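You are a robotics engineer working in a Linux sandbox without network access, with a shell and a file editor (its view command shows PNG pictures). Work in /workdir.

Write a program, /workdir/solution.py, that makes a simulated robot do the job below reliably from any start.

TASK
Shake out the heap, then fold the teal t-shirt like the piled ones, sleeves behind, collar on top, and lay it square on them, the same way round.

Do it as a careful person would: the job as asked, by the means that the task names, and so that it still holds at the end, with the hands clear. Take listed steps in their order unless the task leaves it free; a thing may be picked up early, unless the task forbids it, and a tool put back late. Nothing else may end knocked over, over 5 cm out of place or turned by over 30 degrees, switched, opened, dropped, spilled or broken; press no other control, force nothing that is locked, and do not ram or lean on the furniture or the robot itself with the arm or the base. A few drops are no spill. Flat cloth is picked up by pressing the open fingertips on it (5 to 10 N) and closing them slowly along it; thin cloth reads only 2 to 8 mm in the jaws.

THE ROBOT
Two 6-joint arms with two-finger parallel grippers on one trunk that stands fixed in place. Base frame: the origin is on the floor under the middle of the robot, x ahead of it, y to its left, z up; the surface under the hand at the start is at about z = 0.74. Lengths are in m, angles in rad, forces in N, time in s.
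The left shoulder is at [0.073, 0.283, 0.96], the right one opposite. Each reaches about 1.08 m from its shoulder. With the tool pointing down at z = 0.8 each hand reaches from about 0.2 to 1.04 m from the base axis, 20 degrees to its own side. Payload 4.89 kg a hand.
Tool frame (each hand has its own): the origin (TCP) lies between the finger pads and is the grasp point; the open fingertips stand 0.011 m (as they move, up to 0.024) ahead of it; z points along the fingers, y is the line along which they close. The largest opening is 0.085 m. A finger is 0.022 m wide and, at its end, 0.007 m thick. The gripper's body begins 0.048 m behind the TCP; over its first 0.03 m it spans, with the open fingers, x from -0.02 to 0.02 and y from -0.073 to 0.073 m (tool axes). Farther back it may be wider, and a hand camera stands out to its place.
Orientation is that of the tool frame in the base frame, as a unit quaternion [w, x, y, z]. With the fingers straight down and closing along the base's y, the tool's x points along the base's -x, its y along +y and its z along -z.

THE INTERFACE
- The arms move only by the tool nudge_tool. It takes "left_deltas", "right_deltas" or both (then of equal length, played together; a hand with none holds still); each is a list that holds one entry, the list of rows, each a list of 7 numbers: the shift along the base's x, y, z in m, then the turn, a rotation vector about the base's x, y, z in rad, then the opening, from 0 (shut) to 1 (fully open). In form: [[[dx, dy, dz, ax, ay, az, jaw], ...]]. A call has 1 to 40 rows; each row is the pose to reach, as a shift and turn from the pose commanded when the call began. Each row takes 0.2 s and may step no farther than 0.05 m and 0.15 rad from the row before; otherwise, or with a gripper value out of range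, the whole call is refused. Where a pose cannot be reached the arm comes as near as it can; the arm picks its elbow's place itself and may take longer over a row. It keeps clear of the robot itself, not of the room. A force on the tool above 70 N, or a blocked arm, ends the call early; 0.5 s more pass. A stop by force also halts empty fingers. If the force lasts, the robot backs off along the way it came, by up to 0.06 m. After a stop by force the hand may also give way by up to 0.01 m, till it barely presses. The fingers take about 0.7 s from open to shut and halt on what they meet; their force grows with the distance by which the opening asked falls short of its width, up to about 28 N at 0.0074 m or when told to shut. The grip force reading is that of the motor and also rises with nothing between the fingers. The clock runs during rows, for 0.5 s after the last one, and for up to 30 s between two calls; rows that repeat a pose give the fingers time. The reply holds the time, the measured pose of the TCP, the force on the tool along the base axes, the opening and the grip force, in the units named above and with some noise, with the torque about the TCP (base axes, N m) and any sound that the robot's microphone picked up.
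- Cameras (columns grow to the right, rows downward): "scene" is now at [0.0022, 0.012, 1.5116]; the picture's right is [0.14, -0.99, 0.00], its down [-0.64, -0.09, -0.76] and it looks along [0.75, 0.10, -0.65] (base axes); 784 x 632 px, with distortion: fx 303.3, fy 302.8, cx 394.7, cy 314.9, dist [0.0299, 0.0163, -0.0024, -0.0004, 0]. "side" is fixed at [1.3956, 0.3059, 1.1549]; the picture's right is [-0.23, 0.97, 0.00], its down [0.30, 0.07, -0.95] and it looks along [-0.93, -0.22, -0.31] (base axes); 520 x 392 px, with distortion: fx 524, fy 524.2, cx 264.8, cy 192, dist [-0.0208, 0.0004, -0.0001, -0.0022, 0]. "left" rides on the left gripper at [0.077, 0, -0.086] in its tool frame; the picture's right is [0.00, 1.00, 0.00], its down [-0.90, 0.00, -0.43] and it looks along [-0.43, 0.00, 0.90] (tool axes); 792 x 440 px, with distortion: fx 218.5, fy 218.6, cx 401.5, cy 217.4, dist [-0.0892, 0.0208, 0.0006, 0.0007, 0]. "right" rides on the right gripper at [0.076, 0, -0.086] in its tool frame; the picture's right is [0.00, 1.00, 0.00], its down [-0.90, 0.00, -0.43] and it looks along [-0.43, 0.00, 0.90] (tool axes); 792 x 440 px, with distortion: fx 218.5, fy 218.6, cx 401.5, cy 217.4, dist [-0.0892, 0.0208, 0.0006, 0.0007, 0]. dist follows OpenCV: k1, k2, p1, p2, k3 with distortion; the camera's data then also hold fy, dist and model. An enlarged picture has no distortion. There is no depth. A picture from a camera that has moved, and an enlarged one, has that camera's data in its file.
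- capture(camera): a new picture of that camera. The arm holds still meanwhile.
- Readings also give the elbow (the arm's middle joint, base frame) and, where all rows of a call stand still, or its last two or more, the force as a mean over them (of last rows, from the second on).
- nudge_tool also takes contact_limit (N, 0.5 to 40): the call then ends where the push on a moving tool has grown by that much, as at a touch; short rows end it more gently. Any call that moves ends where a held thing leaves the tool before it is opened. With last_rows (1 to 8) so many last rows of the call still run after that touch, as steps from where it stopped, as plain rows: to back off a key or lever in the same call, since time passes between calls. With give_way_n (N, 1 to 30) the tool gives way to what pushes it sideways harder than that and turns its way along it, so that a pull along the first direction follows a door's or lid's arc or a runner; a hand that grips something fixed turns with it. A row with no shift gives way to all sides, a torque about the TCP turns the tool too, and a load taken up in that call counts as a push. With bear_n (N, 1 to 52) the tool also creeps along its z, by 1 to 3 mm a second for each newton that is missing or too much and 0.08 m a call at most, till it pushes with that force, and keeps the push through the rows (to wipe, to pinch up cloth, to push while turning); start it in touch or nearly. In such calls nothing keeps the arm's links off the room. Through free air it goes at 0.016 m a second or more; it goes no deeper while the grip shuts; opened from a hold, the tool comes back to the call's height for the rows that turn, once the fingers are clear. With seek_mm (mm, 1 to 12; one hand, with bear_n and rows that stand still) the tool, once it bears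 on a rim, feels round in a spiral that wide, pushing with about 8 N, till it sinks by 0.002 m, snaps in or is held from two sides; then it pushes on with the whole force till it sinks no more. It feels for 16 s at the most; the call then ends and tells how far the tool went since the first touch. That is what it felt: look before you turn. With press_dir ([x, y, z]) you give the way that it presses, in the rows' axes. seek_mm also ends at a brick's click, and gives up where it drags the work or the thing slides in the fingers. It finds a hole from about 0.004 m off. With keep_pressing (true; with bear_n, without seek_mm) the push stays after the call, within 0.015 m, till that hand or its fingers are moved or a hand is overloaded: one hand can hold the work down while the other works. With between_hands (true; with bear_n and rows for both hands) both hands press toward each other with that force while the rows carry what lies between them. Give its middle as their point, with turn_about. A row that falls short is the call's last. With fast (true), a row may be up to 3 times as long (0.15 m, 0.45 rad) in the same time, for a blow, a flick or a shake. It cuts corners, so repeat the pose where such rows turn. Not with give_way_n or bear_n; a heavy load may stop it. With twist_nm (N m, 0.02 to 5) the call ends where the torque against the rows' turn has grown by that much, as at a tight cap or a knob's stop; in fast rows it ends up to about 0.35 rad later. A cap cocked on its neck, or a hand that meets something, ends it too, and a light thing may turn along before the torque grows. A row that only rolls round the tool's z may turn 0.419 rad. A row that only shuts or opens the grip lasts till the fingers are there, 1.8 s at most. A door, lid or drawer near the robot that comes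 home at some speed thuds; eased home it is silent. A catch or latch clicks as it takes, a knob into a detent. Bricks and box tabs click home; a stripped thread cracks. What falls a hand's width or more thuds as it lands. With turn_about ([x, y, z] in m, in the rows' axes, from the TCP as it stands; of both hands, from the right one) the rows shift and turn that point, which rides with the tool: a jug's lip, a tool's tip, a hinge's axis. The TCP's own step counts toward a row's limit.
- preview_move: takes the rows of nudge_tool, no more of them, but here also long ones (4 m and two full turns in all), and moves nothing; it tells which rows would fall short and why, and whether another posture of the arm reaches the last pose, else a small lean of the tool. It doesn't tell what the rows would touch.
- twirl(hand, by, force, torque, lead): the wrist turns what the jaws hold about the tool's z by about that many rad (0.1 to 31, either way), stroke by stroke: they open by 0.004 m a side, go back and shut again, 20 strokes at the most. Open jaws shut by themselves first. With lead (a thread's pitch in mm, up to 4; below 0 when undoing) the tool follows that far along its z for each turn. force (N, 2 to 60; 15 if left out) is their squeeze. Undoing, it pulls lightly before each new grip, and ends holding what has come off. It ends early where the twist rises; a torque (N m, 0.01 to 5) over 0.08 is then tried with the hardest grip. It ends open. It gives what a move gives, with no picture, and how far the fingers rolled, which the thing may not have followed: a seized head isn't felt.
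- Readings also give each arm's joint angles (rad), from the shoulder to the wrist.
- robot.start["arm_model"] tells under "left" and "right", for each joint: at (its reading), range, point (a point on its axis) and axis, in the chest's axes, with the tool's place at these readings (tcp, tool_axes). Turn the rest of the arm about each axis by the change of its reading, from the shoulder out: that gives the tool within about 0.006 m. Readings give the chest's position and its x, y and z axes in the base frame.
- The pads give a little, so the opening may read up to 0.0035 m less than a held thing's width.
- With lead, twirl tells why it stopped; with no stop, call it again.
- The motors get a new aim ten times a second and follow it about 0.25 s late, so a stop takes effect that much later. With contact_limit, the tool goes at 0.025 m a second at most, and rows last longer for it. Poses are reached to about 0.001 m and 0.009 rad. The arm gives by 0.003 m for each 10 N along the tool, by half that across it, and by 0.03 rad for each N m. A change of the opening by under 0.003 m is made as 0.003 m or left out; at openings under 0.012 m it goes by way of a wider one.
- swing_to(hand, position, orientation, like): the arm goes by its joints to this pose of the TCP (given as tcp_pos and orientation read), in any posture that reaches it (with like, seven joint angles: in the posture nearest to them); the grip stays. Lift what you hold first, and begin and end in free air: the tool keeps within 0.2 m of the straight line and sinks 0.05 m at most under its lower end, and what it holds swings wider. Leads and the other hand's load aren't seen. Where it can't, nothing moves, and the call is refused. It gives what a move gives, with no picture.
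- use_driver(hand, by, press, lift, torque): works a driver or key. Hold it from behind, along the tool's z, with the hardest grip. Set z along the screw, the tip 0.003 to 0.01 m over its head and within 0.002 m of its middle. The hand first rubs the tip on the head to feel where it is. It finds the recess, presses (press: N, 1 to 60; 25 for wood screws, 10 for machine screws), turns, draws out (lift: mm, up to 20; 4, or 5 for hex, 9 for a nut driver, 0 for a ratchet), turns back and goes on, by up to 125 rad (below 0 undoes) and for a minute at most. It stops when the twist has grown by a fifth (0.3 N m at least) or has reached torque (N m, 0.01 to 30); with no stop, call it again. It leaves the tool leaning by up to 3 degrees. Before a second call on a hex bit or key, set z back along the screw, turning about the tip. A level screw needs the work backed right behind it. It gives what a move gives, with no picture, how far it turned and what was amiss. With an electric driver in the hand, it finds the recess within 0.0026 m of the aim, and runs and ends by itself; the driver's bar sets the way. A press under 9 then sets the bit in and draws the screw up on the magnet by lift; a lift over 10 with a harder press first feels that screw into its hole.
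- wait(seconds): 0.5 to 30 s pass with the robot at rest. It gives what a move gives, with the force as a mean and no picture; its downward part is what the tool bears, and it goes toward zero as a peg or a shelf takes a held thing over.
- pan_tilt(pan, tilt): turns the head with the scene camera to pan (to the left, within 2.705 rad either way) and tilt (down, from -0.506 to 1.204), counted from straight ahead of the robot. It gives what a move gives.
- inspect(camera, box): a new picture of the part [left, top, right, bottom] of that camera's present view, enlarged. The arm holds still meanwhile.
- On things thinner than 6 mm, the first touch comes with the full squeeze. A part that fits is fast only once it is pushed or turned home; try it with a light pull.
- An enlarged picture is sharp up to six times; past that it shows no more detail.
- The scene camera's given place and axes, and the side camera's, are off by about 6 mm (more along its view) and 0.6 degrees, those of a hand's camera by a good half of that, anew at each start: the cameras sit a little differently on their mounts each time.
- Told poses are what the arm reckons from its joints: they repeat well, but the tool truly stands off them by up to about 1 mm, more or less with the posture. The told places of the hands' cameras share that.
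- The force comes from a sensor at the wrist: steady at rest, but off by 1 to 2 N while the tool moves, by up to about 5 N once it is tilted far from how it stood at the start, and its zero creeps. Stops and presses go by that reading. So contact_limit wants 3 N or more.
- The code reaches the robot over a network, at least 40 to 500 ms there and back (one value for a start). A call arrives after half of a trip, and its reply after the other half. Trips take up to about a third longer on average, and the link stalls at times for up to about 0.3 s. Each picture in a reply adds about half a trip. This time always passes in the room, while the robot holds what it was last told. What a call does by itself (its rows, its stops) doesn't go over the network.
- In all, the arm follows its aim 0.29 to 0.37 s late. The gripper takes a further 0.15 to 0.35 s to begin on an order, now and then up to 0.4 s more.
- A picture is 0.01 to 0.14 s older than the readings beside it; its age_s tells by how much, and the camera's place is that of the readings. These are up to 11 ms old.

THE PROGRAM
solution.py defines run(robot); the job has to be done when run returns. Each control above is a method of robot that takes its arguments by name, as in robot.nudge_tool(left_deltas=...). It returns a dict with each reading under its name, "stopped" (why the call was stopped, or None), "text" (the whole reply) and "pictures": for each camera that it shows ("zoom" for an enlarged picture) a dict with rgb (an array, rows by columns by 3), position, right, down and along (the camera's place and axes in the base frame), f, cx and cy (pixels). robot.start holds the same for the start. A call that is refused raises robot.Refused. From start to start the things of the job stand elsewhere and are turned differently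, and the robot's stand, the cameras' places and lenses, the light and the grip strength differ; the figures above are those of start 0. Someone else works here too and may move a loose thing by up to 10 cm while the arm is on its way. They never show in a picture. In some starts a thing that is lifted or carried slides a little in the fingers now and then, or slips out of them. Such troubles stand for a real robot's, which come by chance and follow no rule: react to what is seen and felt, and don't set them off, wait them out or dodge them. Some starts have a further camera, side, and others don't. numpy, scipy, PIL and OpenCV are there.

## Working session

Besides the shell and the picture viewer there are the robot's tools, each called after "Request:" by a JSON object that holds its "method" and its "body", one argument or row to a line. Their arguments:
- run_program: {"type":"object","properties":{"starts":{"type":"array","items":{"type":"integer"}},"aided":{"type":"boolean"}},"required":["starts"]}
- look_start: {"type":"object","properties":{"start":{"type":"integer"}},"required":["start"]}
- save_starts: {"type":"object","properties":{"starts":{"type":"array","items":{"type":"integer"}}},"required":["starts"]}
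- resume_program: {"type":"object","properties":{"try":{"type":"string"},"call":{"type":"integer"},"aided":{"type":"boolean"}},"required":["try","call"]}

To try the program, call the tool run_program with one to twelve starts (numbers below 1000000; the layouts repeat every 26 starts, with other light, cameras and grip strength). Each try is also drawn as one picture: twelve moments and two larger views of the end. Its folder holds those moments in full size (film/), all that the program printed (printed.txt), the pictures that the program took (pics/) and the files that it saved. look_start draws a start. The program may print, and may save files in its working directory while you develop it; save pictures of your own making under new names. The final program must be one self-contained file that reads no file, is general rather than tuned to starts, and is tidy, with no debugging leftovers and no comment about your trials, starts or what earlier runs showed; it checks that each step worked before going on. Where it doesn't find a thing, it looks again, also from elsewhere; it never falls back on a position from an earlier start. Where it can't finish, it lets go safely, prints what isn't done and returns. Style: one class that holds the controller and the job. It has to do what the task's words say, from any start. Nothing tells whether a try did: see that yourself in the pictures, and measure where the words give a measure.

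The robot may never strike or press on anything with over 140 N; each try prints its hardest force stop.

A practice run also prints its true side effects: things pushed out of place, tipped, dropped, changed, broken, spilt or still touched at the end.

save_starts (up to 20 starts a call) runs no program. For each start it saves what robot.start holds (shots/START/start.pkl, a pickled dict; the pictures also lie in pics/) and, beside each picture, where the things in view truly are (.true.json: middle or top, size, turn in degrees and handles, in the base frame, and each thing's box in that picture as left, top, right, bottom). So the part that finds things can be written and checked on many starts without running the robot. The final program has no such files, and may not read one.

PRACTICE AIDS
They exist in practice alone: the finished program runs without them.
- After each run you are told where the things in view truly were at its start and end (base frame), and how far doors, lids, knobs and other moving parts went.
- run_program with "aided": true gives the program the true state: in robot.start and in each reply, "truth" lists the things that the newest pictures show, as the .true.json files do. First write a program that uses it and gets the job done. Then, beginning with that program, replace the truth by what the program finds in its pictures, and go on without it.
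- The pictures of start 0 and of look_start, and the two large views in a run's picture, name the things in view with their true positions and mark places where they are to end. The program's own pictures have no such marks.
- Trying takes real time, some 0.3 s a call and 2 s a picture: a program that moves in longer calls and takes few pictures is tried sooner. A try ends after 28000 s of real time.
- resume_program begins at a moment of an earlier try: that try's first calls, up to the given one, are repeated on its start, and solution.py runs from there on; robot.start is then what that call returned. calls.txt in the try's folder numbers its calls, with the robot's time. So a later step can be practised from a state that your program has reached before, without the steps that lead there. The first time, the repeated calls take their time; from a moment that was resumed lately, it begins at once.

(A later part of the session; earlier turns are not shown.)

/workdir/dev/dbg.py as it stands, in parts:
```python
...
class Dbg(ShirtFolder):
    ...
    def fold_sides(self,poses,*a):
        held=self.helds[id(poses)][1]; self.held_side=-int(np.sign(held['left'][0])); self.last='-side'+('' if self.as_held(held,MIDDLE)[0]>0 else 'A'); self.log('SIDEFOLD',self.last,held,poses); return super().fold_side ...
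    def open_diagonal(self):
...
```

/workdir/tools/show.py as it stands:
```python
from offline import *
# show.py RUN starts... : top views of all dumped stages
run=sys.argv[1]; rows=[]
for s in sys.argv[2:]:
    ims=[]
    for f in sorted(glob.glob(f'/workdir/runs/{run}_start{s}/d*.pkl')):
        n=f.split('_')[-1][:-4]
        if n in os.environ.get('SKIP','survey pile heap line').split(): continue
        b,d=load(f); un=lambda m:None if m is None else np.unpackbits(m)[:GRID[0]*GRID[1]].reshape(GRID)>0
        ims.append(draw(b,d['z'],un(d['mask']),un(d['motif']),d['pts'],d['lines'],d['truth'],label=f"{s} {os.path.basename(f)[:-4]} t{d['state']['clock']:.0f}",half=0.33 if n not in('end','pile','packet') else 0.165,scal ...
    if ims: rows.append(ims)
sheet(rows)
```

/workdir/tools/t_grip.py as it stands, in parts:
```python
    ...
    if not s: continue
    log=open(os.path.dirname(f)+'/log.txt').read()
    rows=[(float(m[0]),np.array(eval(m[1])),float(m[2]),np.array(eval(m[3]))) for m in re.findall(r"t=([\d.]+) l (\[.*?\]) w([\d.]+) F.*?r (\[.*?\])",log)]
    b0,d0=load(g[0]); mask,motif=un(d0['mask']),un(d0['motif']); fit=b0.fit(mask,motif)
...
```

Request:
{"method": "run_program", "body": {
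  "starts": [1067,57,2008,89,3137,257,7809,108,26016,393,137,52038],
  "aided": true
}}

```text
start 1067: the program ran to its end; ended at 287 s after 141 calls; force stops 0; side effects: none; picture: runs/012_start1067/film.png
truly, at the start (base frame, m): teal t-shirt middle [0.8, 0.008, 0.775], its own corners (two of the hem, then the upper outer ends) [[0.736, 0.056, 0.742], [0.813, 0.03, 0.741], [0.762, -0.084, 0.741], [0.789, 0.102, 0.743]], the middle of its top edge [0.851, -0.085, 0.742], 18% lying open; folded teal t-shirt middle [0.499, -0.09, 0.771], turned -135.0 degrees; folded teal t-shirt middle [0.507, -0.095, 0.75], turned -138.0 degrees
truly, at the end (base frame, m): teal t-shirt middle [0.501, -0.095, 0.795], its own corners (two of the hem, then the upper outer ends) [[0.587, -0.133, 0.784], [0.557, -0.198, 0.786], [0.561, -0.118, 0.799], [0.543, -0.161, 0.802]], the middle of its top edge [0.578, -0.191, 0.776], 27% lying open; folded teal t-shirt middle [0.498, -0.09, 0.771], turned -135.0 degrees; folded teal t-shirt middle [0.507, -0.095, 0.75], turned -138.0 degrees
The t-shirt is shaken out, folded and lies on the pile.

start 57: the program ran to its end; ended at 328 s after 147 calls; force stops 0; side effects: none; picture: runs/012_start57/film.png
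truly, at the start (base frame, m): teal t-shirt middle [0.584, 0.432, 0.775], its own corners (two of the hem, then the upper outer ends) [[0.504, 0.435, 0.742], [0.582, 0.457, 0.741], [0.604, 0.334, 0.741], [0.522, 0.503, 0.743]], the middle of its top edge [0.678, 0.383, 0.742], 18% lying open; folded teal t-shirt middle [0.411, 0.134, 0.771], turned -94.0 degrees; folded teal t-shirt middle [0.42, 0.133, 0.75], turned -96.0 degrees
truly, at the end (base frame, m): teal t-shirt middle [0.84, 0.213, 0.754], its own corners (two of the hem, then the upper outer ends) [[0.704, 0.388, 0.742], [0.839, 0.458, 0.748], [0.768, 0.203, 0.761], [0.755, 0.076, 0.741]], the middle of its top edge [0.938, 0.011, 0.758], 52% lying open
Not done: the t-shirt does not lie folded on the pile (the time is up).

start 2008: the program ran to its end; ended at 293 s after 137 calls; force stops 0; side effects: none; picture: runs/012_start2008/film.png
truly, at the start (base frame, m): teal t-shirt middle [0.858, 0.183, 0.775], its own corners (two of the hem, then the upper outer ends) [[0.806, 0.244, 0.742], [0.876, 0.201, 0.741], [0.8, 0.102, 0.741], [0.869, 0.277, 0.743]], the middle of its top edge [0.886, 0.08, 0.742], 18% lying open; folded teal t-shirt middle [0.53, 0.075, 0.771], turned -132.0 degrees; folded teal t-shirt middle [0.541, 0.073, 0.75], turned -135.0 degrees
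truly, at the end (base frame, m): teal t-shirt middle [0.532, 0.082, 0.794], its own corners (two of the hem, then the upper outer ends) [[0.674, 0.067, 0.793], [0.584, -0.009, 0.792], [0.561, 0.031, 0.798], [0.592, 0.033, 0.796]], the middle of its top edge [0.608, -0.017, 0.78], 30% lying open; folded teal t-shirt middle [0.529, 0.076, 0.771], turned -132.0 degrees; folded teal t-shirt middle [0.541, 0.073, 0.75], turned -135.0 degrees
The t-shirt is shaken out, folded and lies on the pile.

start 89: the program ran to its end; ended at 321 s after 148 calls; force stops 0; side effects: none; picture: runs/012_start89/film.png
truly, at the start (base frame, m): teal t-shirt middle [0.862, 0.183, 0.775], its own corners (two of the hem, then the upper outer ends) [[0.809, 0.243, 0.742], [0.879, 0.202, 0.741], [0.806, 0.1, 0.741], [0.87, 0.278, 0.743]], the middle of its top edge [0.893, 0.081, 0.742], 18% lying open; folded teal t-shirt middle [0.56, 0.055, 0.771], turned -131.0 degrees; folded teal t-shirt middle [0.573, 0.052, 0.75], turned -133.0 degrees
truly, at the end (base frame, m): teal t-shirt middle [0.828, -0.094, 0.759], its own corners (two of the hem, then the upper outer ends) [[0.984, -0.181, 0.749], [0.972, -0.141, 0.746], [0.746, -0.017, 0.75], [0.758, -0.048, 0.741]], the middle of its top edge [0.634, -0.091, 0.742], 27% lying open
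Not done: the t-shirt does not lie folded on the pile (stopped in row 9 (left hand): the held thing left the tool; the commanded pose is now the measured one).

start 3137: the program ran to its end; ended at 309 s after 144 calls; force stops 0; side effects: none; picture: runs/012_start3137/film.png
truly, at the start (base frame, m): teal t-shirt middle [0.851, 0.168, 0.775], its own corners (two of the hem, then the upper outer ends) [[0.789, 0.22, 0.742], [0.865, 0.189, 0.741], [0.806, 0.078, 0.741], [0.846, 0.263, 0.743]], the middle of its top edge [0.895, 0.071, 0.742], 18% lying open; folded teal t-shirt middle [0.567, 0.131, 0.771], turned -137.0 degrees; folded teal t-shirt middle [0.575, 0.126, 0.75], turned -139.0 degrees
truly, at the end (base frame, m): teal t-shirt middle [0.962, 0.019, 0.746], its own corners (two of the hem, then the upper outer ends) [[1.06, -0.265, 0.757], [0.859, -0.024, 0.75], [1.04, 0.248, 0.769], [0.746, -0.101, 0.746]], the middle of its top edge [0.858, 0.161, 0.742], 64% lying open; folded teal t-shirt middle [0.567, 0.131, 0.771], turned -137.0 degrees; folded teal t-shirt middle [0.575, 0.126, 0.75], turned -139.0 degrees
Not done: the t-shirt does not lie folded on the pile (the time is up).

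start 257: the program ran to its end; ended at 259 s after 117 calls; force stops 0; side effects: none; picture: runs/012_start257/film.png
truly, at the start (base frame, m): teal t-shirt middle [0.72, -0.407, 0.775], its own corners (two of the hem, then the upper outer ends) [[0.753, -0.334, 0.742], [0.744, -0.416, 0.741], [0.621, -0.389, 0.741], [0.81, -0.377, 0.743]], the middle of its top edge [0.638, -0.476, 0.742], 18% lying open; folded teal t-shirt middle [0.425, -0.207, 0.771], turned -177.0 degrees; folded teal t-shirt middle [0.431, -0.217, 0.75], turned -180.0 degrees
truly, at the end (base frame, m): teal t-shirt middle [0.424, -0.216, 0.792], its own corners (two of the hem, then the upper outer ends) [[0.525, -0.321, 0.784], [0.354, -0.309, 0.791], [0.423, -0.3, 0.789], [0.417, -0.281, 0.793]], the middle of its top edge [0.409, -0.343, 0.773], 31% lying open; folded teal t-shirt middle [0.425, -0.207, 0.771], turned -177.0 degrees; folded teal t-shirt middle [0.431, -0.217, 0.75], turned -180.0 degrees
The t-shirt is shaken out, folded and lies on the pile.

start 7809: the program ran to its end; ended at 209 s after 88 calls; force stops 0; side effects: none; picture: runs/012_start7809/film.png
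truly, at the start (base frame, m): teal t-shirt middle [0.876, -0.231, 0.775], its own corners (two of the hem, then the upper outer ends) [[0.802, -0.201, 0.742], [0.883, -0.206, 0.741], [0.862, -0.33, 0.741], [0.842, -0.142, 0.743]], the middle of its top edge [0.948, -0.309, 0.742], 18% lying open; folded teal t-shirt middle [0.692, -0.493, 0.771], turned -102.0 degrees; folded teal t-shirt middle [0.702, -0.496, 0.75], turned -105.0 degrees
truly, at the end (base frame, m): teal t-shirt middle [0.672, -0.487, 0.798], its own corners (two of the hem, then the upper outer ends) [[0.781, -0.496, 0.794], [0.725, -0.554, 0.793], [0.743, -0.493, 0.815], [0.719, -0.519, 0.787]], the middle of its top edge [0.79, -0.506, 0.783], 26% lying open; folded teal t-shirt middle [0.692, -0.493, 0.771], turned -102.0 degrees; folded teal t-shirt middle [0.702, -0.496, 0.75], turned -105.0 degrees
The t-shirt is shaken out, folded and lies on the pile.

start 108: the program ran to its end; ended at 322 s after 159 calls; force stops 0; side effects: none; picture: runs/012_start108/film.png
truly, at the start (base frame, m): teal t-shirt middle [0.789, 0.15, 0.775], its own corners (two of the hem, then the upper outer ends) [[0.713, 0.174, 0.742], [0.795, 0.175, 0.741], [0.783, 0.05, 0.741], [0.748, 0.235, 0.743]], the middle of its top edge [0.868, 0.078, 0.742], 18% lying open; folded teal t-shirt middle [0.616, -0.156, 0.771], turned -91.0 degrees; folded teal t-shirt middle [0.625, -0.154, 0.75], turned -94.0 degrees
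truly, at the end (base frame, m): teal t-shirt middle [0.573, 0.341, 0.76], its own corners (two of the hem, then the upper outer ends) [[0.612, 0.252, 0.793], [0.584, 0.161, 0.742], [0.66, 0.141, 0.742], [0.506, 0.571, 0.749]], the middle of its top edge [0.563, 0.378, 0.742], 29% lying open; folded teal t-shirt middle [0.616, -0.156, 0.771], turned -91.0 degrees; folded teal t-shirt middle [0.625, -0.154, 0.75], turned -94.0 degrees
Not done: the t-shirt does not lie folded on the pile (the time is up).

start 26016: the program ran to its end; ended at 322 s after 141 calls; force stops 0; side effects: none; picture: runs/012_start26016/film.png
truly, at the start (base frame, m): teal t-shirt middle [0.78, 0.07, 0.775], its own corners (two of the hem, then the upper outer ends) [[0.702, 0.054, 0.742], [0.773, 0.094, 0.741], [0.823, -0.02, 0.741], [0.703, 0.125, 0.743]], the middle of its top edge [0.883, 0.045, 0.742], 18% lying open; folded teal t-shirt middle [0.572, -0.2, 0.771], turned -84.0 degrees; folded teal t-shirt middle [0.584, -0.191, 0.75], turned -86.0 degrees
truly, at the end (base frame, m): teal t-shirt middle [0.717, 0.101, 0.753], its own corners (two of the hem, then the upper outer ends) [[0.739, 0.076, 0.763], [0.842, -0.12, 0.758], [0.655, 0.169, 0.762], [0.659, 0.242, 0.741]], the middle of its top edge [0.605, 0.258, 0.744], 40% lying open; folded teal t-shirt middle [0.572, -0.2, 0.771], turned -84.0 degrees; folded teal t-shirt middle [0.584, -0.191, 0.75], turned -86.0 degrees
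Not done: the t-shirt does not lie folded on the pile (the left hand holds no cloth).

start 393: the program ran to its end; ended at 385 s after 178 calls; force stops 0; side effects: none; picture: runs/012_start393/film.png
truly, at the start (base frame, m): teal t-shirt middle [0.72, 0.069, 0.775], its own corners (two of the hem, then the upper outer ends) [[0.643, 0.05, 0.742], [0.712, 0.093, 0.741], [0.768, -0.019, 0.741], [0.641, 0.12, 0.743]], the middle of its top edge [0.825, 0.049, 0.742], 18% lying open; folded teal t-shirt middle [0.503, -0.217, 0.771], turned -86.0 degrees; folded teal t-shirt middle [0.514, -0.21, 0.75], turned -89.0 degrees
truly, at the end (base frame, m): teal t-shirt middle [0.749, 0.194, 0.756], its own corners (two of the hem, then the upper outer ends) [[0.721, -0.002, 0.742], [0.729, 0.005, 0.744], [0.728, 0.239, 0.741], [0.743, 0.324, 0.781]], the middle of its top edge [0.702, 0.329, 0.757], 37% lying open; folded teal t-shirt middle [0.502, -0.217, 0.771], turned -86.0 degrees; folded teal t-shirt middle [0.514, -0.21, 0.75], turned -89.0 degrees
Not done: the t-shirt does not lie folded on the pile (the time is up).

start 137: the program ran to its end; ended at 310 s after 160 calls; force stops 0; side effects: none; picture: runs/012_start137/film.png
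truly, at the start (base frame, m): teal t-shirt middle [0.669, 0.031, 0.775], its own corners (two of the hem, then the upper outer ends) [[0.589, 0.034, 0.742], [0.668, 0.056, 0.741], [0.689, -0.067, 0.741], [0.607, 0.103, 0.743]], the middle of its top edge [0.763, -0.019, 0.742], 18% lying open; folded teal t-shirt middle [0.545, -0.252, 0.771], turned -85.0 degrees; folded teal t-shirt middle [0.557, -0.244, 0.75], turned -87.0 degrees
truly, at the end (base frame, m): teal t-shirt middle [0.766, 0.159, 0.753], its own corners (two of the hem, then the upper outer ends) [[0.72, -0.043, 0.746], [0.719, -0.025, 0.744], [0.604, 0.224, 0.745], [0.765, 0.213, 0.746]], the middle of its top edge [0.798, 0.328, 0.75], 54% lying open; folded teal t-shirt middle [0.545, -0.252, 0.771], turned -85.0 degrees; folded teal t-shirt middle [0.557, -0.244, 0.75], turned -87.0 degrees
Not done: the t-shirt does not lie folded on the pile (the time is up).

start 52038: the program ran to its end; ended at 336 s after 137 calls; force stops 0; side effects: none; picture: runs/012_start52038/film.png
truly, at the start (base frame, m): teal t-shirt middle [0.675, 0.028, 0.775], its own corners (two of the hem, then the upper outer ends) [[0.595, 0.034, 0.742], [0.674, 0.054, 0.741], [0.693, -0.07, 0.741], [0.615, 0.102, 0.743]], the middle of its top edge [0.768, -0.023, 0.742], 18% lying open; folded teal t-shirt middle [0.532, -0.268, 0.771], turned -89.0 degrees; folded teal t-shirt middle [0.541, -0.264, 0.75], turned -92.0 degrees
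truly, at the end (base frame, m): teal t-shirt middle [0.741, 0.129, 0.749], its own corners (two of the hem, then the upper outer ends) [[0.784, -0.125, 0.742], [0.618, -0.016, 0.745], [0.716, 0.327, 0.745], [0.584, 0.108, 0.746]], the middle of its top edge [0.754, 0.286, 0.741], 52% lying open; folded teal t-shirt middle [0.53, -0.268, 0.771], turned -89.0 degrees; folded teal t-shirt middle [0.539, -0.264, 0.75], turned -92.0 degrees
Not done: the t-shirt does not lie folded on the pile (the time is up).
```

```bash
cd /workdir/runs; cat > ../tools/story.py <<'E'
import sys,glob,re,os
# story.py RUN : one line per try
for d in sorted(glob.glob(f'/workdir/runs/{sys.argv[1]}_start*'),key=lambda d:int(d.split('start')[1].split('_')[0])):
    out=[]; t=0
    for l in open(d+'/log.txt'):
        m=re.search(r' t=([\d.]+)',l)
        if m: t=float(m[1])
        if l.startswith('DIAG'): out.append(f'[{t:.0f}]D{l.split()[1][1:]}')
        elif l.startswith('line'): out.append('-')
        elif l.startswith('fit'): out.append('(%s%s)'%(re.search(r"'open': ([\d.]+)",l)[1][1:4],'' if "'front': 1" in l else 'b'))
        elif l.startswith('SPREAD'): out.append(l.split()[1][1:].upper())
        elif l.startswith('SIDEFOLD'): out.append(l.split()[1][1:].upper())
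        elif l.startswith('strip'): out.append('<%s o%d>'%([round(1000*x) for x in eval(re.search(r"'widths': (\[.*?\])",l)[1])],1000*float(re.search(r"'offset': ([-\d.]+)",l)[1])))
        elif l.startswith('STACK'): out.append(f'[{t:.0f}]STACK')
        elif l.startswith('RESULT'): out.append('=='+l.split()[1])
        elif 'trouble' in l: out.append('!!'+re.sub(r".*Error\('|stopped in |; the commanded.*|'\)\)|the held thing ",'',l.strip())+'!!')
        elif l.startswith('Traceback'): out.append('CRASH')
    n=int(d.split('start')[1].split('_')[0]); print(n,f'L{n%26}',' '.join(out),f't{t:.0f}\n')
E
python ../tools/story.py 012
```

```text
57 L5 [71]D.498 (.63) SP (.74) SP (.77) SIDE <[166, 218] o-15> SIDEA <[155, 147] o-18> (.39) [171]D.474 (.54b) [204]D.462 (.47) [234]D.464 (.55) [308]D.481 t328

89 L11 [48]D.47 (.58) SP (.67) [115]D.473 (.55b) [145]D.512 (.57b) [187]D.492 (.65) SP (.87) SIDE <[188, 185] o5> [238]STACK !!row 9 (left hand): left the tool!! t321

108 L4 [50]D.473 (.69) SP (.92) SIDE <[179, 184] o12> [106]STACK !!the left hand holds no cloth!! (.34b) t322

137 L7 [46]D.474 (.71) SP (.92) SIDE <[176, 184] o11> SIDE <[197, 192] o-2> [118]STACK ==True !!the left hand holds no cloth!! [217]D.462 (.43b) [266]D.46 (.57b) [295]D.457 t310

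257 L23 !!('trouble', RuntimeError("the shirt's end is out of reach"))!! (.17b) [82]D.462 (.59b) SPA (.67) [137]D.468 (.46b) [172]D.52 (.59) SP (.84) SIDE <[189, 184] o-1> [223]STACK ==True t258

393 L3 [48]D.481 (.74b) [78]D.486 (.64) SP (.86) SIDE <[190, 195] o-5> [130]STACK ==True [204]D.461 (.37b) (.26b) [366]D.455 t385

1067 L1 !!the left hand holds no cloth!! (.39b) [82]D.532 (.63) SP (.84) SIDE <[197, 189] o11> [137]STACK ==True [197]D.46 (.55b) SPA (.90b) SP (.96) SIDE <[183, 186] o-7> [265]STACK ==True t286

2008 L6 [49]D.492 (.63) SP (.87) SP (.87) SIDE <[183, 201] o9> [120]STACK ==True [180]D.499 (.61b) SPA (.86) SIDE <[191, 185] o-16> SIDE <[207, 206] o-1> [265]STACK ==True t292

3137 L17 [42]D.49 (.70) SP (.78) SP (.79) [114]D.5 (.61b) SPA (.74) [170]D.511 (.63b) SPA (.72) [228]D.47 (.38b) !!row 7 (left hand): left the tool!! [260]D.599 (.30b) [292]D.492 t309

7809 L9 [58]D.489 (.56b) [98]D.476 (.55b) SPA (.89b) SP (.92) SIDEA <[182, 184] o8> [181]STACK ==True t206

26016 L16 [52]D.473 (.65b) [88]D.486 (.31b) [125]D.482 (.61b) SPA (.65) [181]D.473 (.60b) SPA (.87) SIDE <[185, 172] o7> SIDEA <[142, 218] o5> (.47) !!row 4 (left hand): left the tool!! (.48) !!the left hand holds no cloth!! t322

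52038 L12 [61]D.468 (.66) SP (.84) SIDE <[185, 190] o5> [123]STACK [201]D.492 ==False (.37b) [234]D.451 (.50b) [273]D.46 (.44b) [316]D.454 t336
```

```bash
cd /workdir/runs/011_start0; cut -c1-260 log.txt; python -c "
import cv2,numpy as np
ims=[cv2.imread(f's{i}.png')[60:330,150:500] for i in range(10)]
cv2.imwrite('/workdir/view/b.png',np.vstack([np.hstack(ims[:5]),np.hstack(ims[5:])]))"
```

```text
plan {'left': array([ 0.58583205,  0.4412521 ,  0.7631849 ,  1.78192589, -0.        ,
        0.        ,  0.6       ]), 'right': array([ 0.67367427,  0.03139422,  0.7631849 ,  1.78192589, -0.        ,
        0.        ,  0.6       ])} {'left': array([ 0.084     , -0.45170251]), 'right': array([ 0.084     , -0.03253698])}
  [1] nudge n=9  cpu 2.4 real 8 t=138.6 l [0.586, 0.441, 0.766] w0.0508 F[0, 0, 1] | r [0.673, 0.031, 0.766] w0.0512 F[0, 0, 1]
  [2] nudge n=10 {'bear_n': 7.0} cpu 0.0 real 30 t=141.9 l [0.586, 0.442, 0.768] w0.004 F[1, 0, 8] | r [0.673, 0.032, 0.768] w0.0067 F[-1, 1, 8]
  [3] nudge n=9  cpu 0.0 real 23 t=144.3 l [0.528, 0.438, 1.133] w0.004 F[1, 0, 0] | r [0.624, 0.024, 1.132] w0.0061 F[0, 0, 0]
pic 0 None
pic 1 None
pic 2 None
pic 3 None
pic 4 None
pic 5 None
pic 6 None
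pic 7 None
pic 8 None
pic 9 None
  [14] nudge n=20  cpu 0.0 real 36 t=149.9 l [0.588, 0.448, 0.773] w0.004 F[1, 0, 1] | r [0.662, 0.031, 0.774] w0.0061 F[1, 0, 2]
  [15] nudge n=6  cpu 0.0 real 13 t=151.8 l [0.588, 0.45, 0.898] w0.034 F[0, 0, 0] | r [0.662, 0.031, 0.898] w0.034 F[0, 0, -1]
  [16] nudge n=5  cpu 0.0 real 3 t=153.5 l [0.668, 0.398, 1.142] w0.0853 F[0, 0, 0] | r [0.704, 0.066, 1.141] w0.0853 F[0, 0, 0]
strip {'mark': [0.707, 0.175], 'axes': [[0.205, -0.979], [0.979, 0.205]], 'collar': 0.173, 'hem': -0.307, 'edges': {1: [-0.026, 0.078], -1: [-0.007, -0.088]}, 'widths': [0.163, 0.171], 'ragged': {1: 0.007, -1: 0.006}, 'offset': 0.005, 'near': [0.074, 0.078, 0.
   truth strip open 0.46 [[0.67, 0.466, 0.742], [0.606, 0.479, 0.742], [0.769, 0.112, 0.751], [0.646, 0.084, 0.741]] [0.717, 0.014, 0.742] top 0.769 corners [[0.555, 0.465, 0.743], [0.668, -0.006, 0.752], [0.814, 0.035, 0.745], [0.719, 0.49, 0.742]]
```

View /workdir/view/b.png

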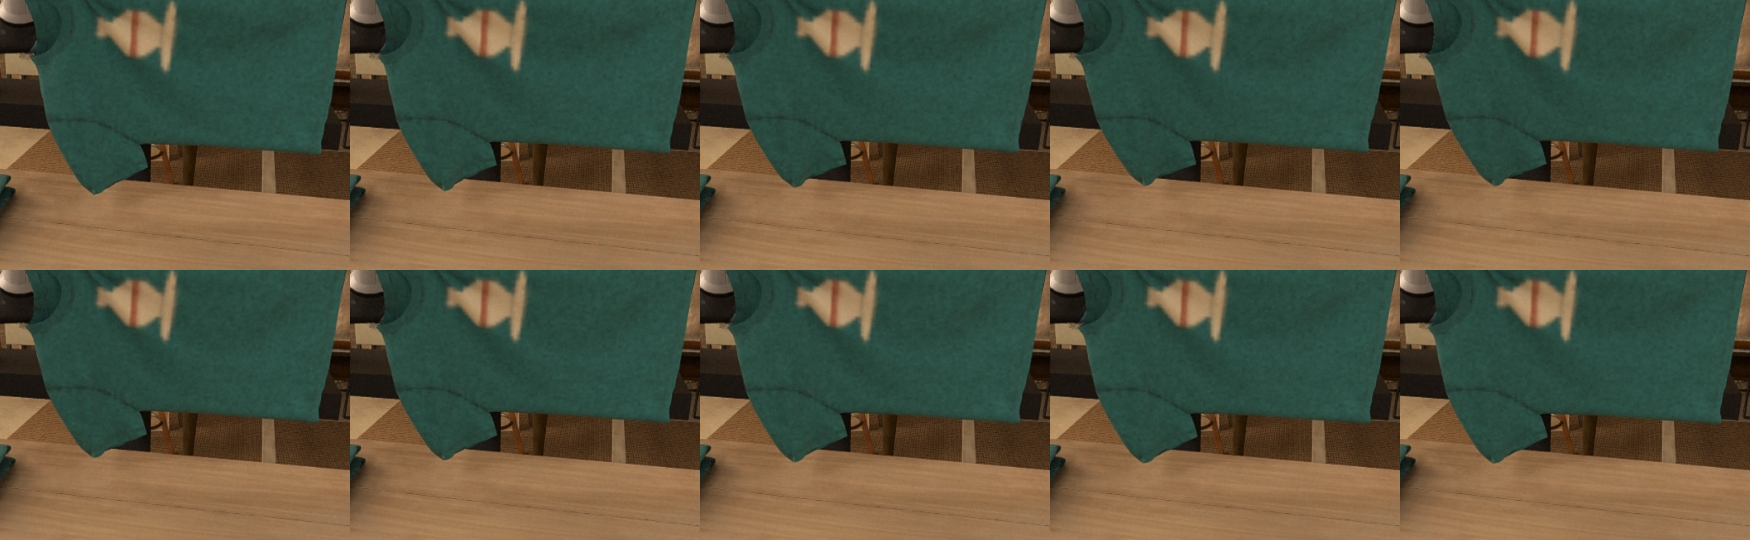

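```bash
cd /workdir/tools; python t_pack.py '../runs/012_start*/d*end*.pkl' | cut -c1-200; grep -H "^end\|^STACK" ../runs/012_start*/log.txt | sed 's/.*012_start//; s/.log.txt//' | cut -c1-200
```

```text
012_1067/d11_end fold [[-109, -93], [-106, 103]] open [[103, -117], [119, 105]] W [197, 222] L 228 hem [[108, 54], [64, -99]] slv [[59, 1], [66, 0]] neck [122, -10] top 35
012_1067/d19_end fold [[-105, -91], [-105, 88]] open [[112, -116], [111, 103]] W [178, 218] L 216 hem [[93, 33], [118, -35]] slv [[64, 25], [82, -18]] neck [128, -15] top 37
012_108/d09_end fold [[-103, -94], [-115, 93]] open [[116, -86], [149, 80]] W [187, 166] L 263 hem [[87, 81], [86, -43]] slv [[68, 38], [59, 10]] neck [128, 38] top 40
012_137/d10_end fold [[-110, -98], [-114, 101]] open [[110, -102], [100, 114]] W [199, 216] L 223 hem [[106, 88], [98, -54]] slv [[48, 48], [35, -13]] neck [120, 10] top 36
012_2008/d10_end fold [[-114, -90], [-105, 100]] open [[98, -126], [113, 103]] W [189, 229] L 227 hem [[121, 60], [98, -110]] slv [[68, 17], [50, -37]] neck [124, 4] top 35
012_2008/d18_end fold [[-115, -92], [-106, 113]] open [[111, -105], [108, 121]] W [205, 226] L 226 hem [[114, 90], [98, -26]] slv [[54, -12], [76, 10]] neck [121, -16] top 38
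012_257/d16_end fold [[-117, -89], [-101, 106]] open [[124, -111], [110, 123]] W [195, 234] L 241 hem [[119, 94], [98, -76]] slv [[93, -7], [73, -12]] neck [135, -23] top 34
012_393/d11_end fold [[-110, -97], [-102, 102]] open [[124, -113], [131, 79]] W [199, 192] L 241 hem [[84, 50], [97, -78]] slv [[47, 2], [71, -35]] neck [120, -47] top 39
012_52038/d09_end fold [[-100, -115], [-104, 104]] open [[97, -130], [113, 87]] W [219, 217] L 217 hem [[104, 28], [104, -114]] slv [[62, -19], [39, -1]] neck [127, 8] top 36
012_7809/d12_end fold [[-121, -85], [-113, 96]] open [[65, -106], [114, 92]] W [181, 198] L 235 hem [[88, 16], [45, -53]] slv [[50, 11], [32, -20]] neck [99, 8] top 45
012_89/d17_end fold [[-115, -87], [-99, 96]] open [[97, -121], [126, 90]] W [182, 211] L 241 hem [[118, 36], [106, -85]] slv [[67, -1], [63, -35]] neck [129, 2] top 41
(632, 1896, 3)
1067:STACK span 0.126 gap 0.018
1067:end {'shift': [0.009, -0.003], 'jut': [[0.005, 0.001], [-0.004, 0.004]], 'sticking_out': 0.01, 'print_aside': 0.008}
1067:STACK span 0.105 gap 0.015
1067:end {'shift': [0.014, -0.003], 'jut': [[0.009, -0.001], [-0.009, 0.002]], 'sticking_out': 0.01, 'print_aside': -0.009}
108:STACK span 0.108 gap 0.03
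108:end {'shift': [0.018, 0.005], 'jut': [[0.022, 0.003], [-0.008, -0.009]], 'sticking_out': 0.018, 'print_aside': 0.01}
137:STACK span 0.108 gap 0.03
137:end {'shift': [0.005, 0.005], 'jut': [[0.011, 0.005], [-0.003, -0.001]], 'sticking_out': 0.011, 'print_aside': -0.001}
2008:STACK span 0.127 gap 0.018
2008:end {'shift': [0.004, -0.004], 'jut': [[0.014, -0.002], [-0.005, 0.011]], 'sticking_out': 0.013, 'print_aside': 0.008}
2008:STACK span 0.104 gap 0.041
2008:end {'shift': [0.004, -0.0], 'jut': [[0.007, 0.018], [-0.007, -0.003]], 'sticking_out': 0.013, 'print_aside': -0.009}
257:STACK span 0.108 gap 0.045
257:end {'shift': [0.013, -0.003], 'jut': [[0.015, 0.018], [-0.007, 0.006]], 'sticking_out': 0.013, 'print_aside': -0.007}
393:STACK span 0.108 gap 0.075
393:end {'shift': [0.015, -0.005], 'jut': [[0.015, 0.0], [-0.004, 0.008]], 'sticking_out': 0.008, 'print_aside': -0.007}
52038:STACK span 0.108 gap 0.03
52038:end {'shift': [-0.001, -0.004], 'jut': [[0.015, 0.001], [-0.007, 0.023]], 'sticking_out': 0.016, 'print_aside': 0.009}
7809:STACK span 0.126 gap 0.018
7809:end {'shift': [-0.001, -0.002], 'jut': [[0.003, 0.001], [0.006, 0.003]], 'sticking_out': 0.016, 'print_aside': 0.005}
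89:STACK span 0.127 gap 0.018
89:end {'shift': [0.008, -0.003], 'jut': [[0.022, 0.006], [-0.008, 0.008]], 'sticking_out': 0.015, 'print_aside': 0.003}
```

View /workdir/view/a.png

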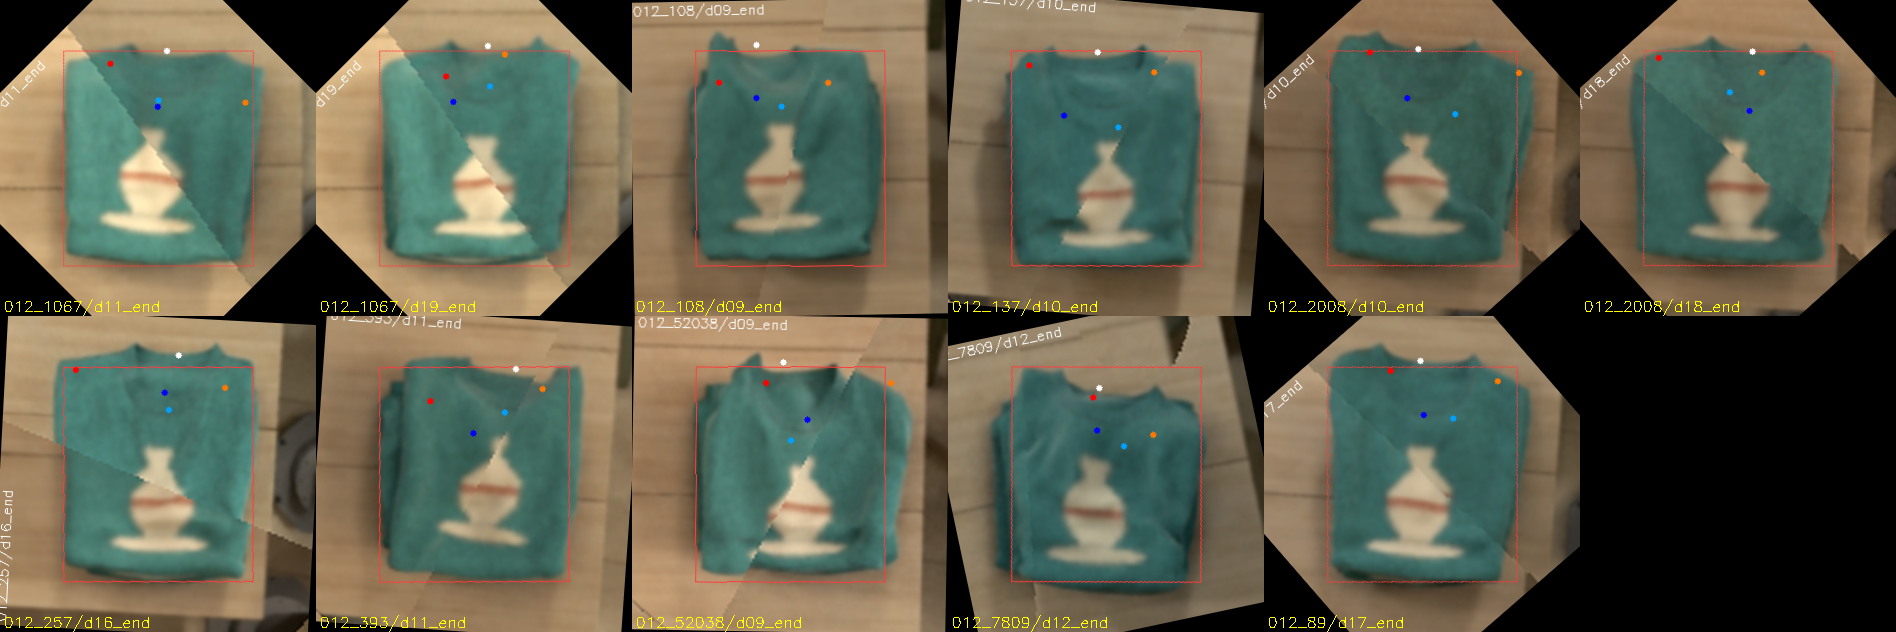

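```bash
cd /workdir/tools; SKIP="survey pile heap end" python show.py 012 52038 137 393
```

```text
(1624, 1856, 3)
```

View /workdir/view/a.png

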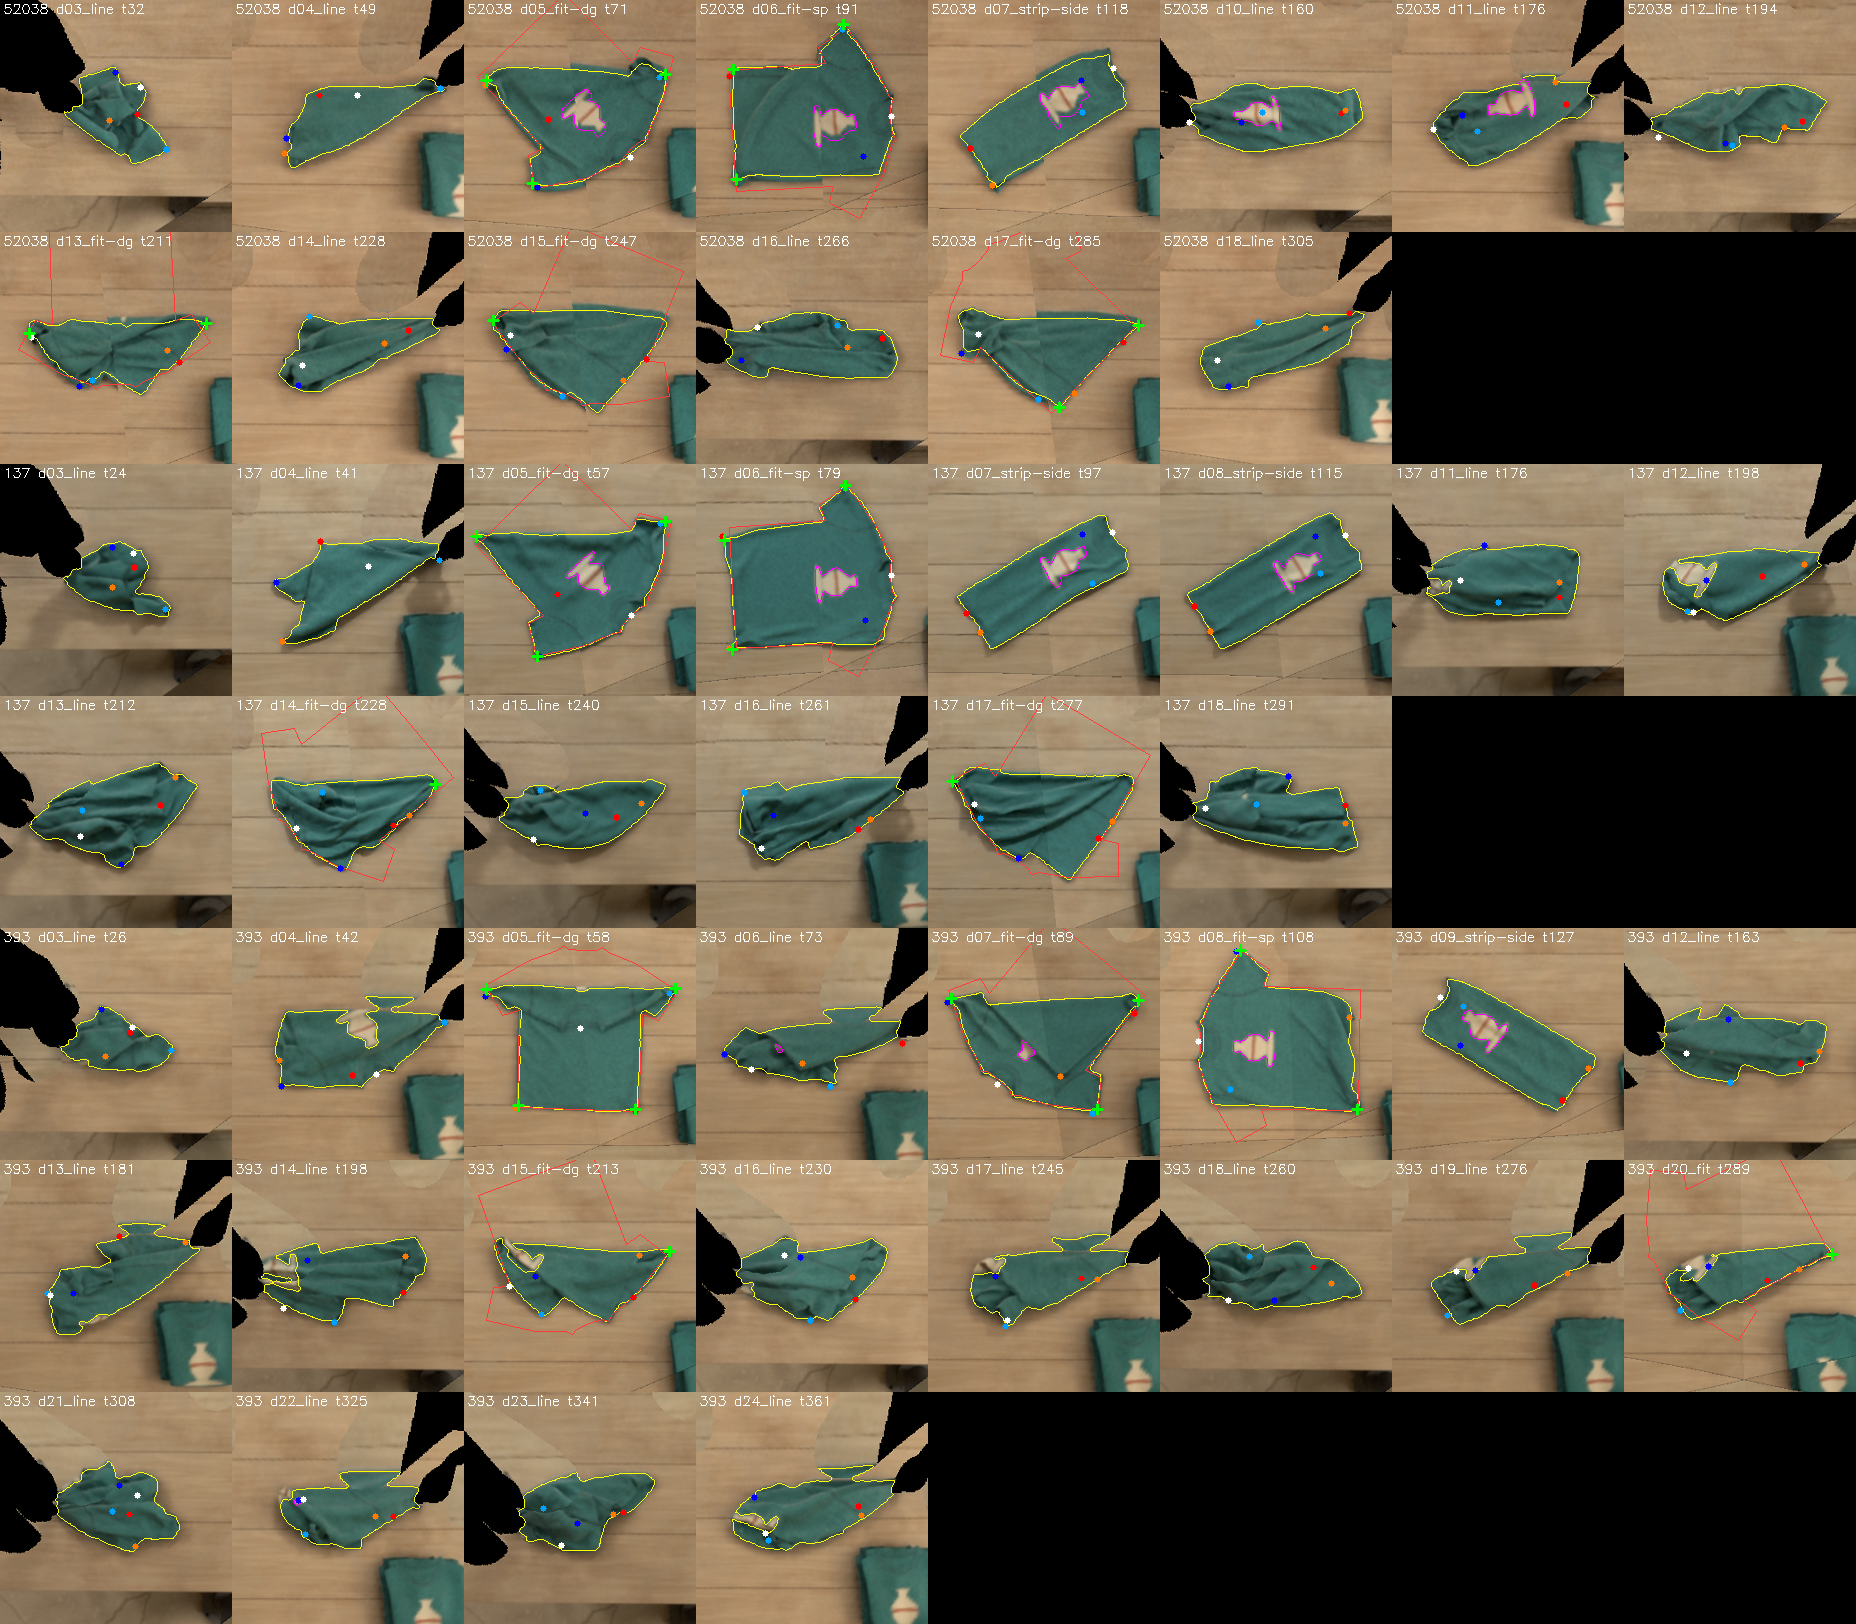

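```bash
cd /workdir/tools; SKIP="survey pile heap end" python show.py 012 57 89 3137
```

```text
(1624, 1856, 3)
```

View /workdir/view/a.png

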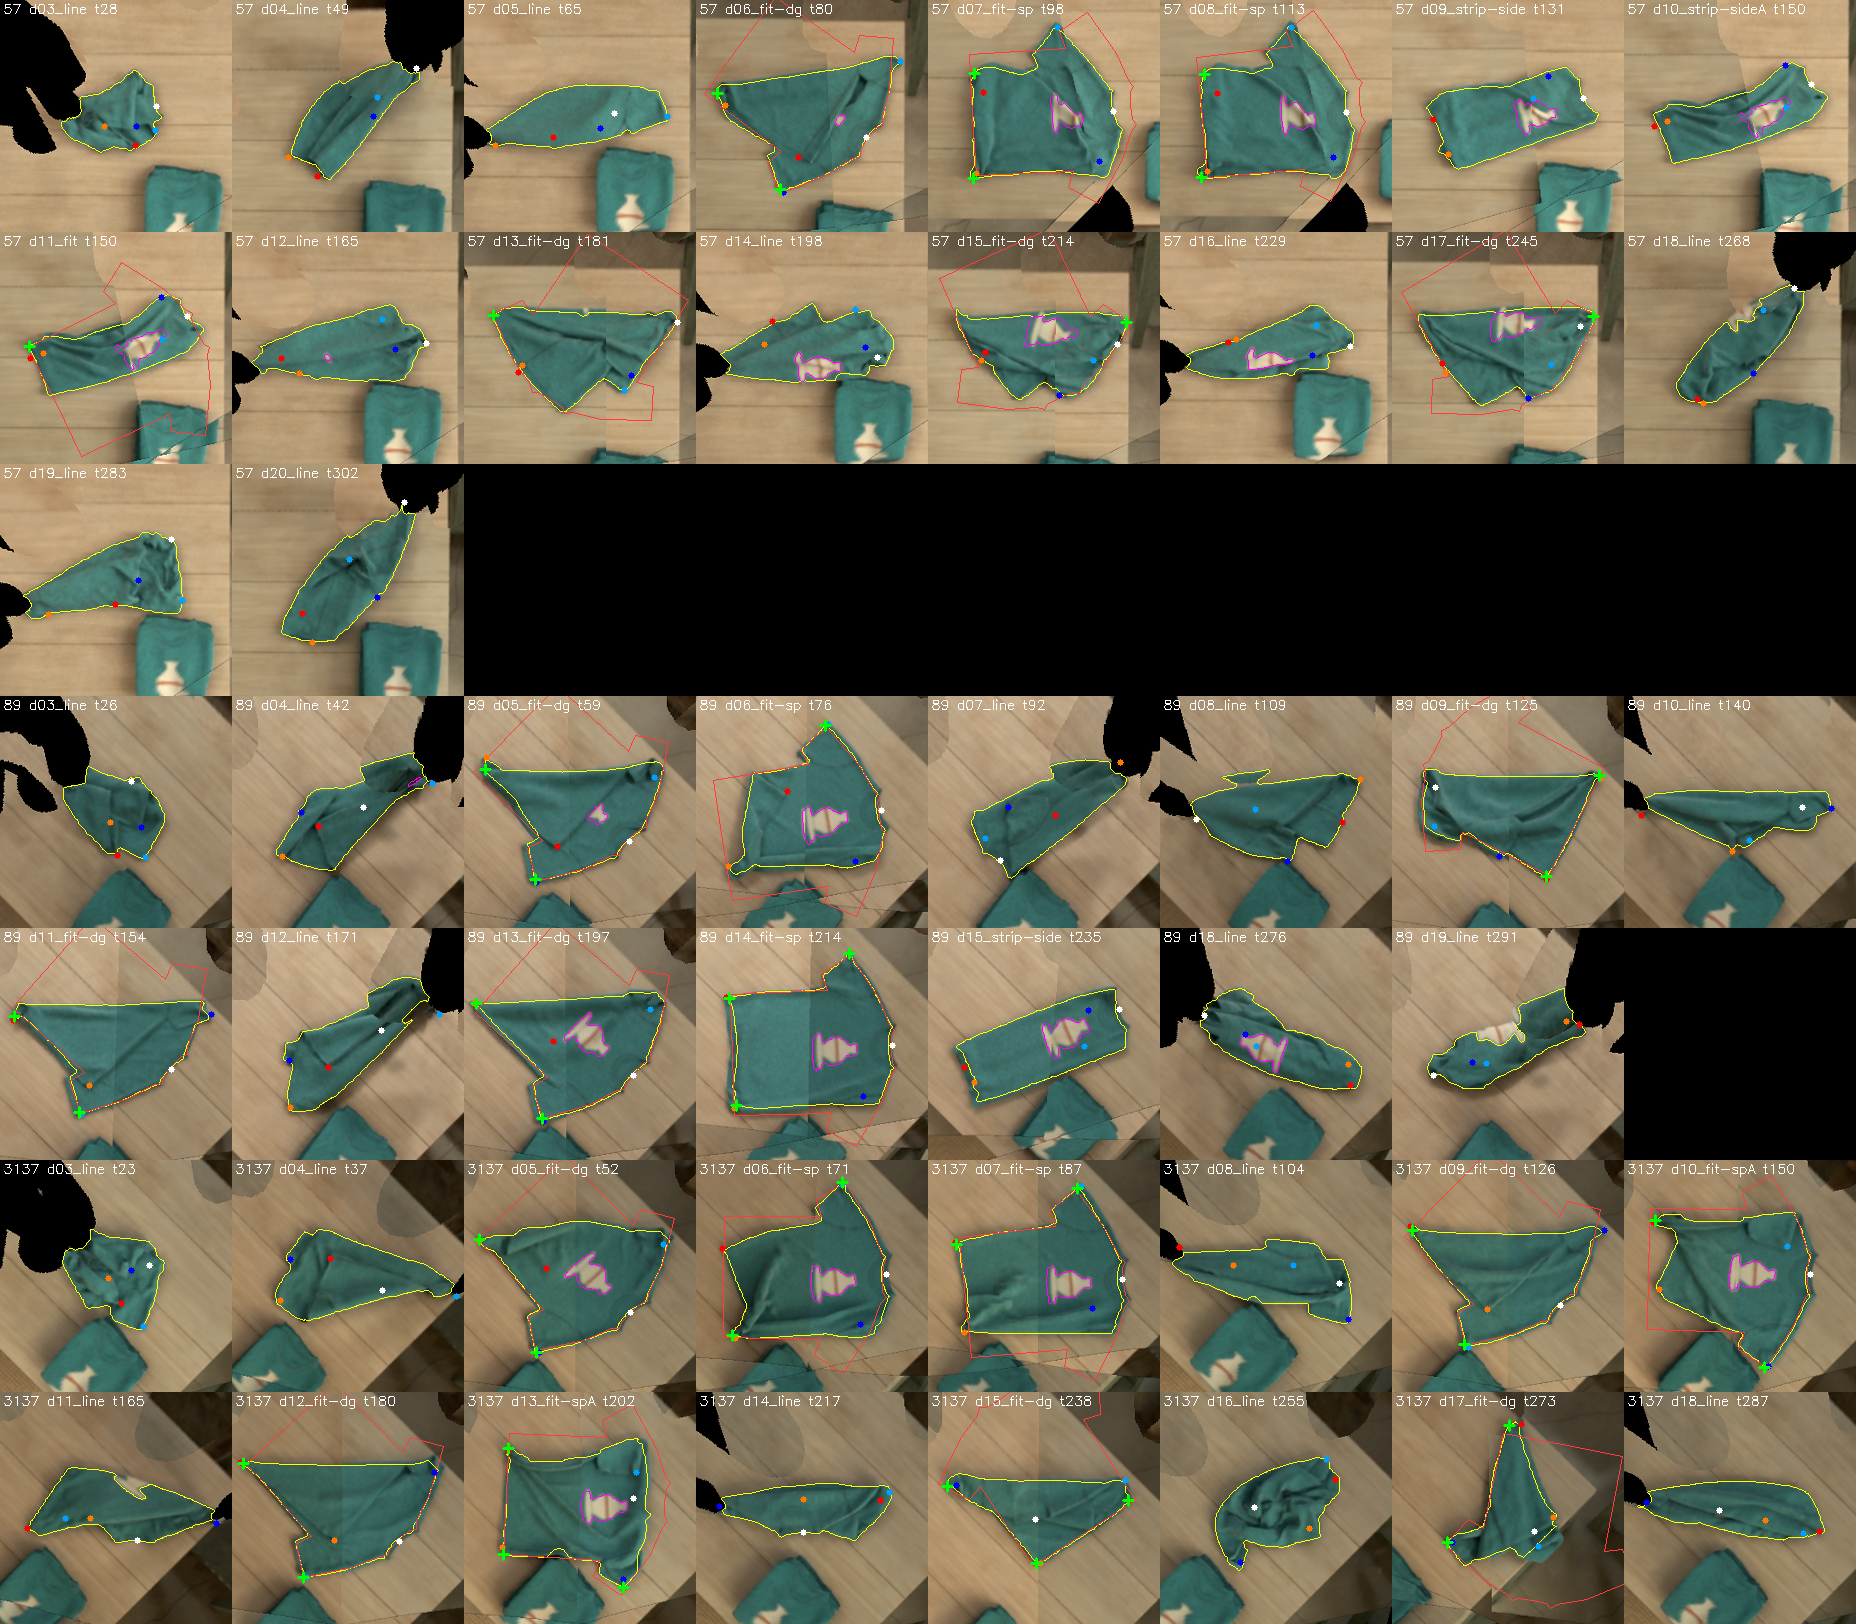

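```bash
cd /workdir/tools; SKIP="survey pile heap end" python show.py 012 257 26016 7809
```

```text
(1160, 1856, 3)
```

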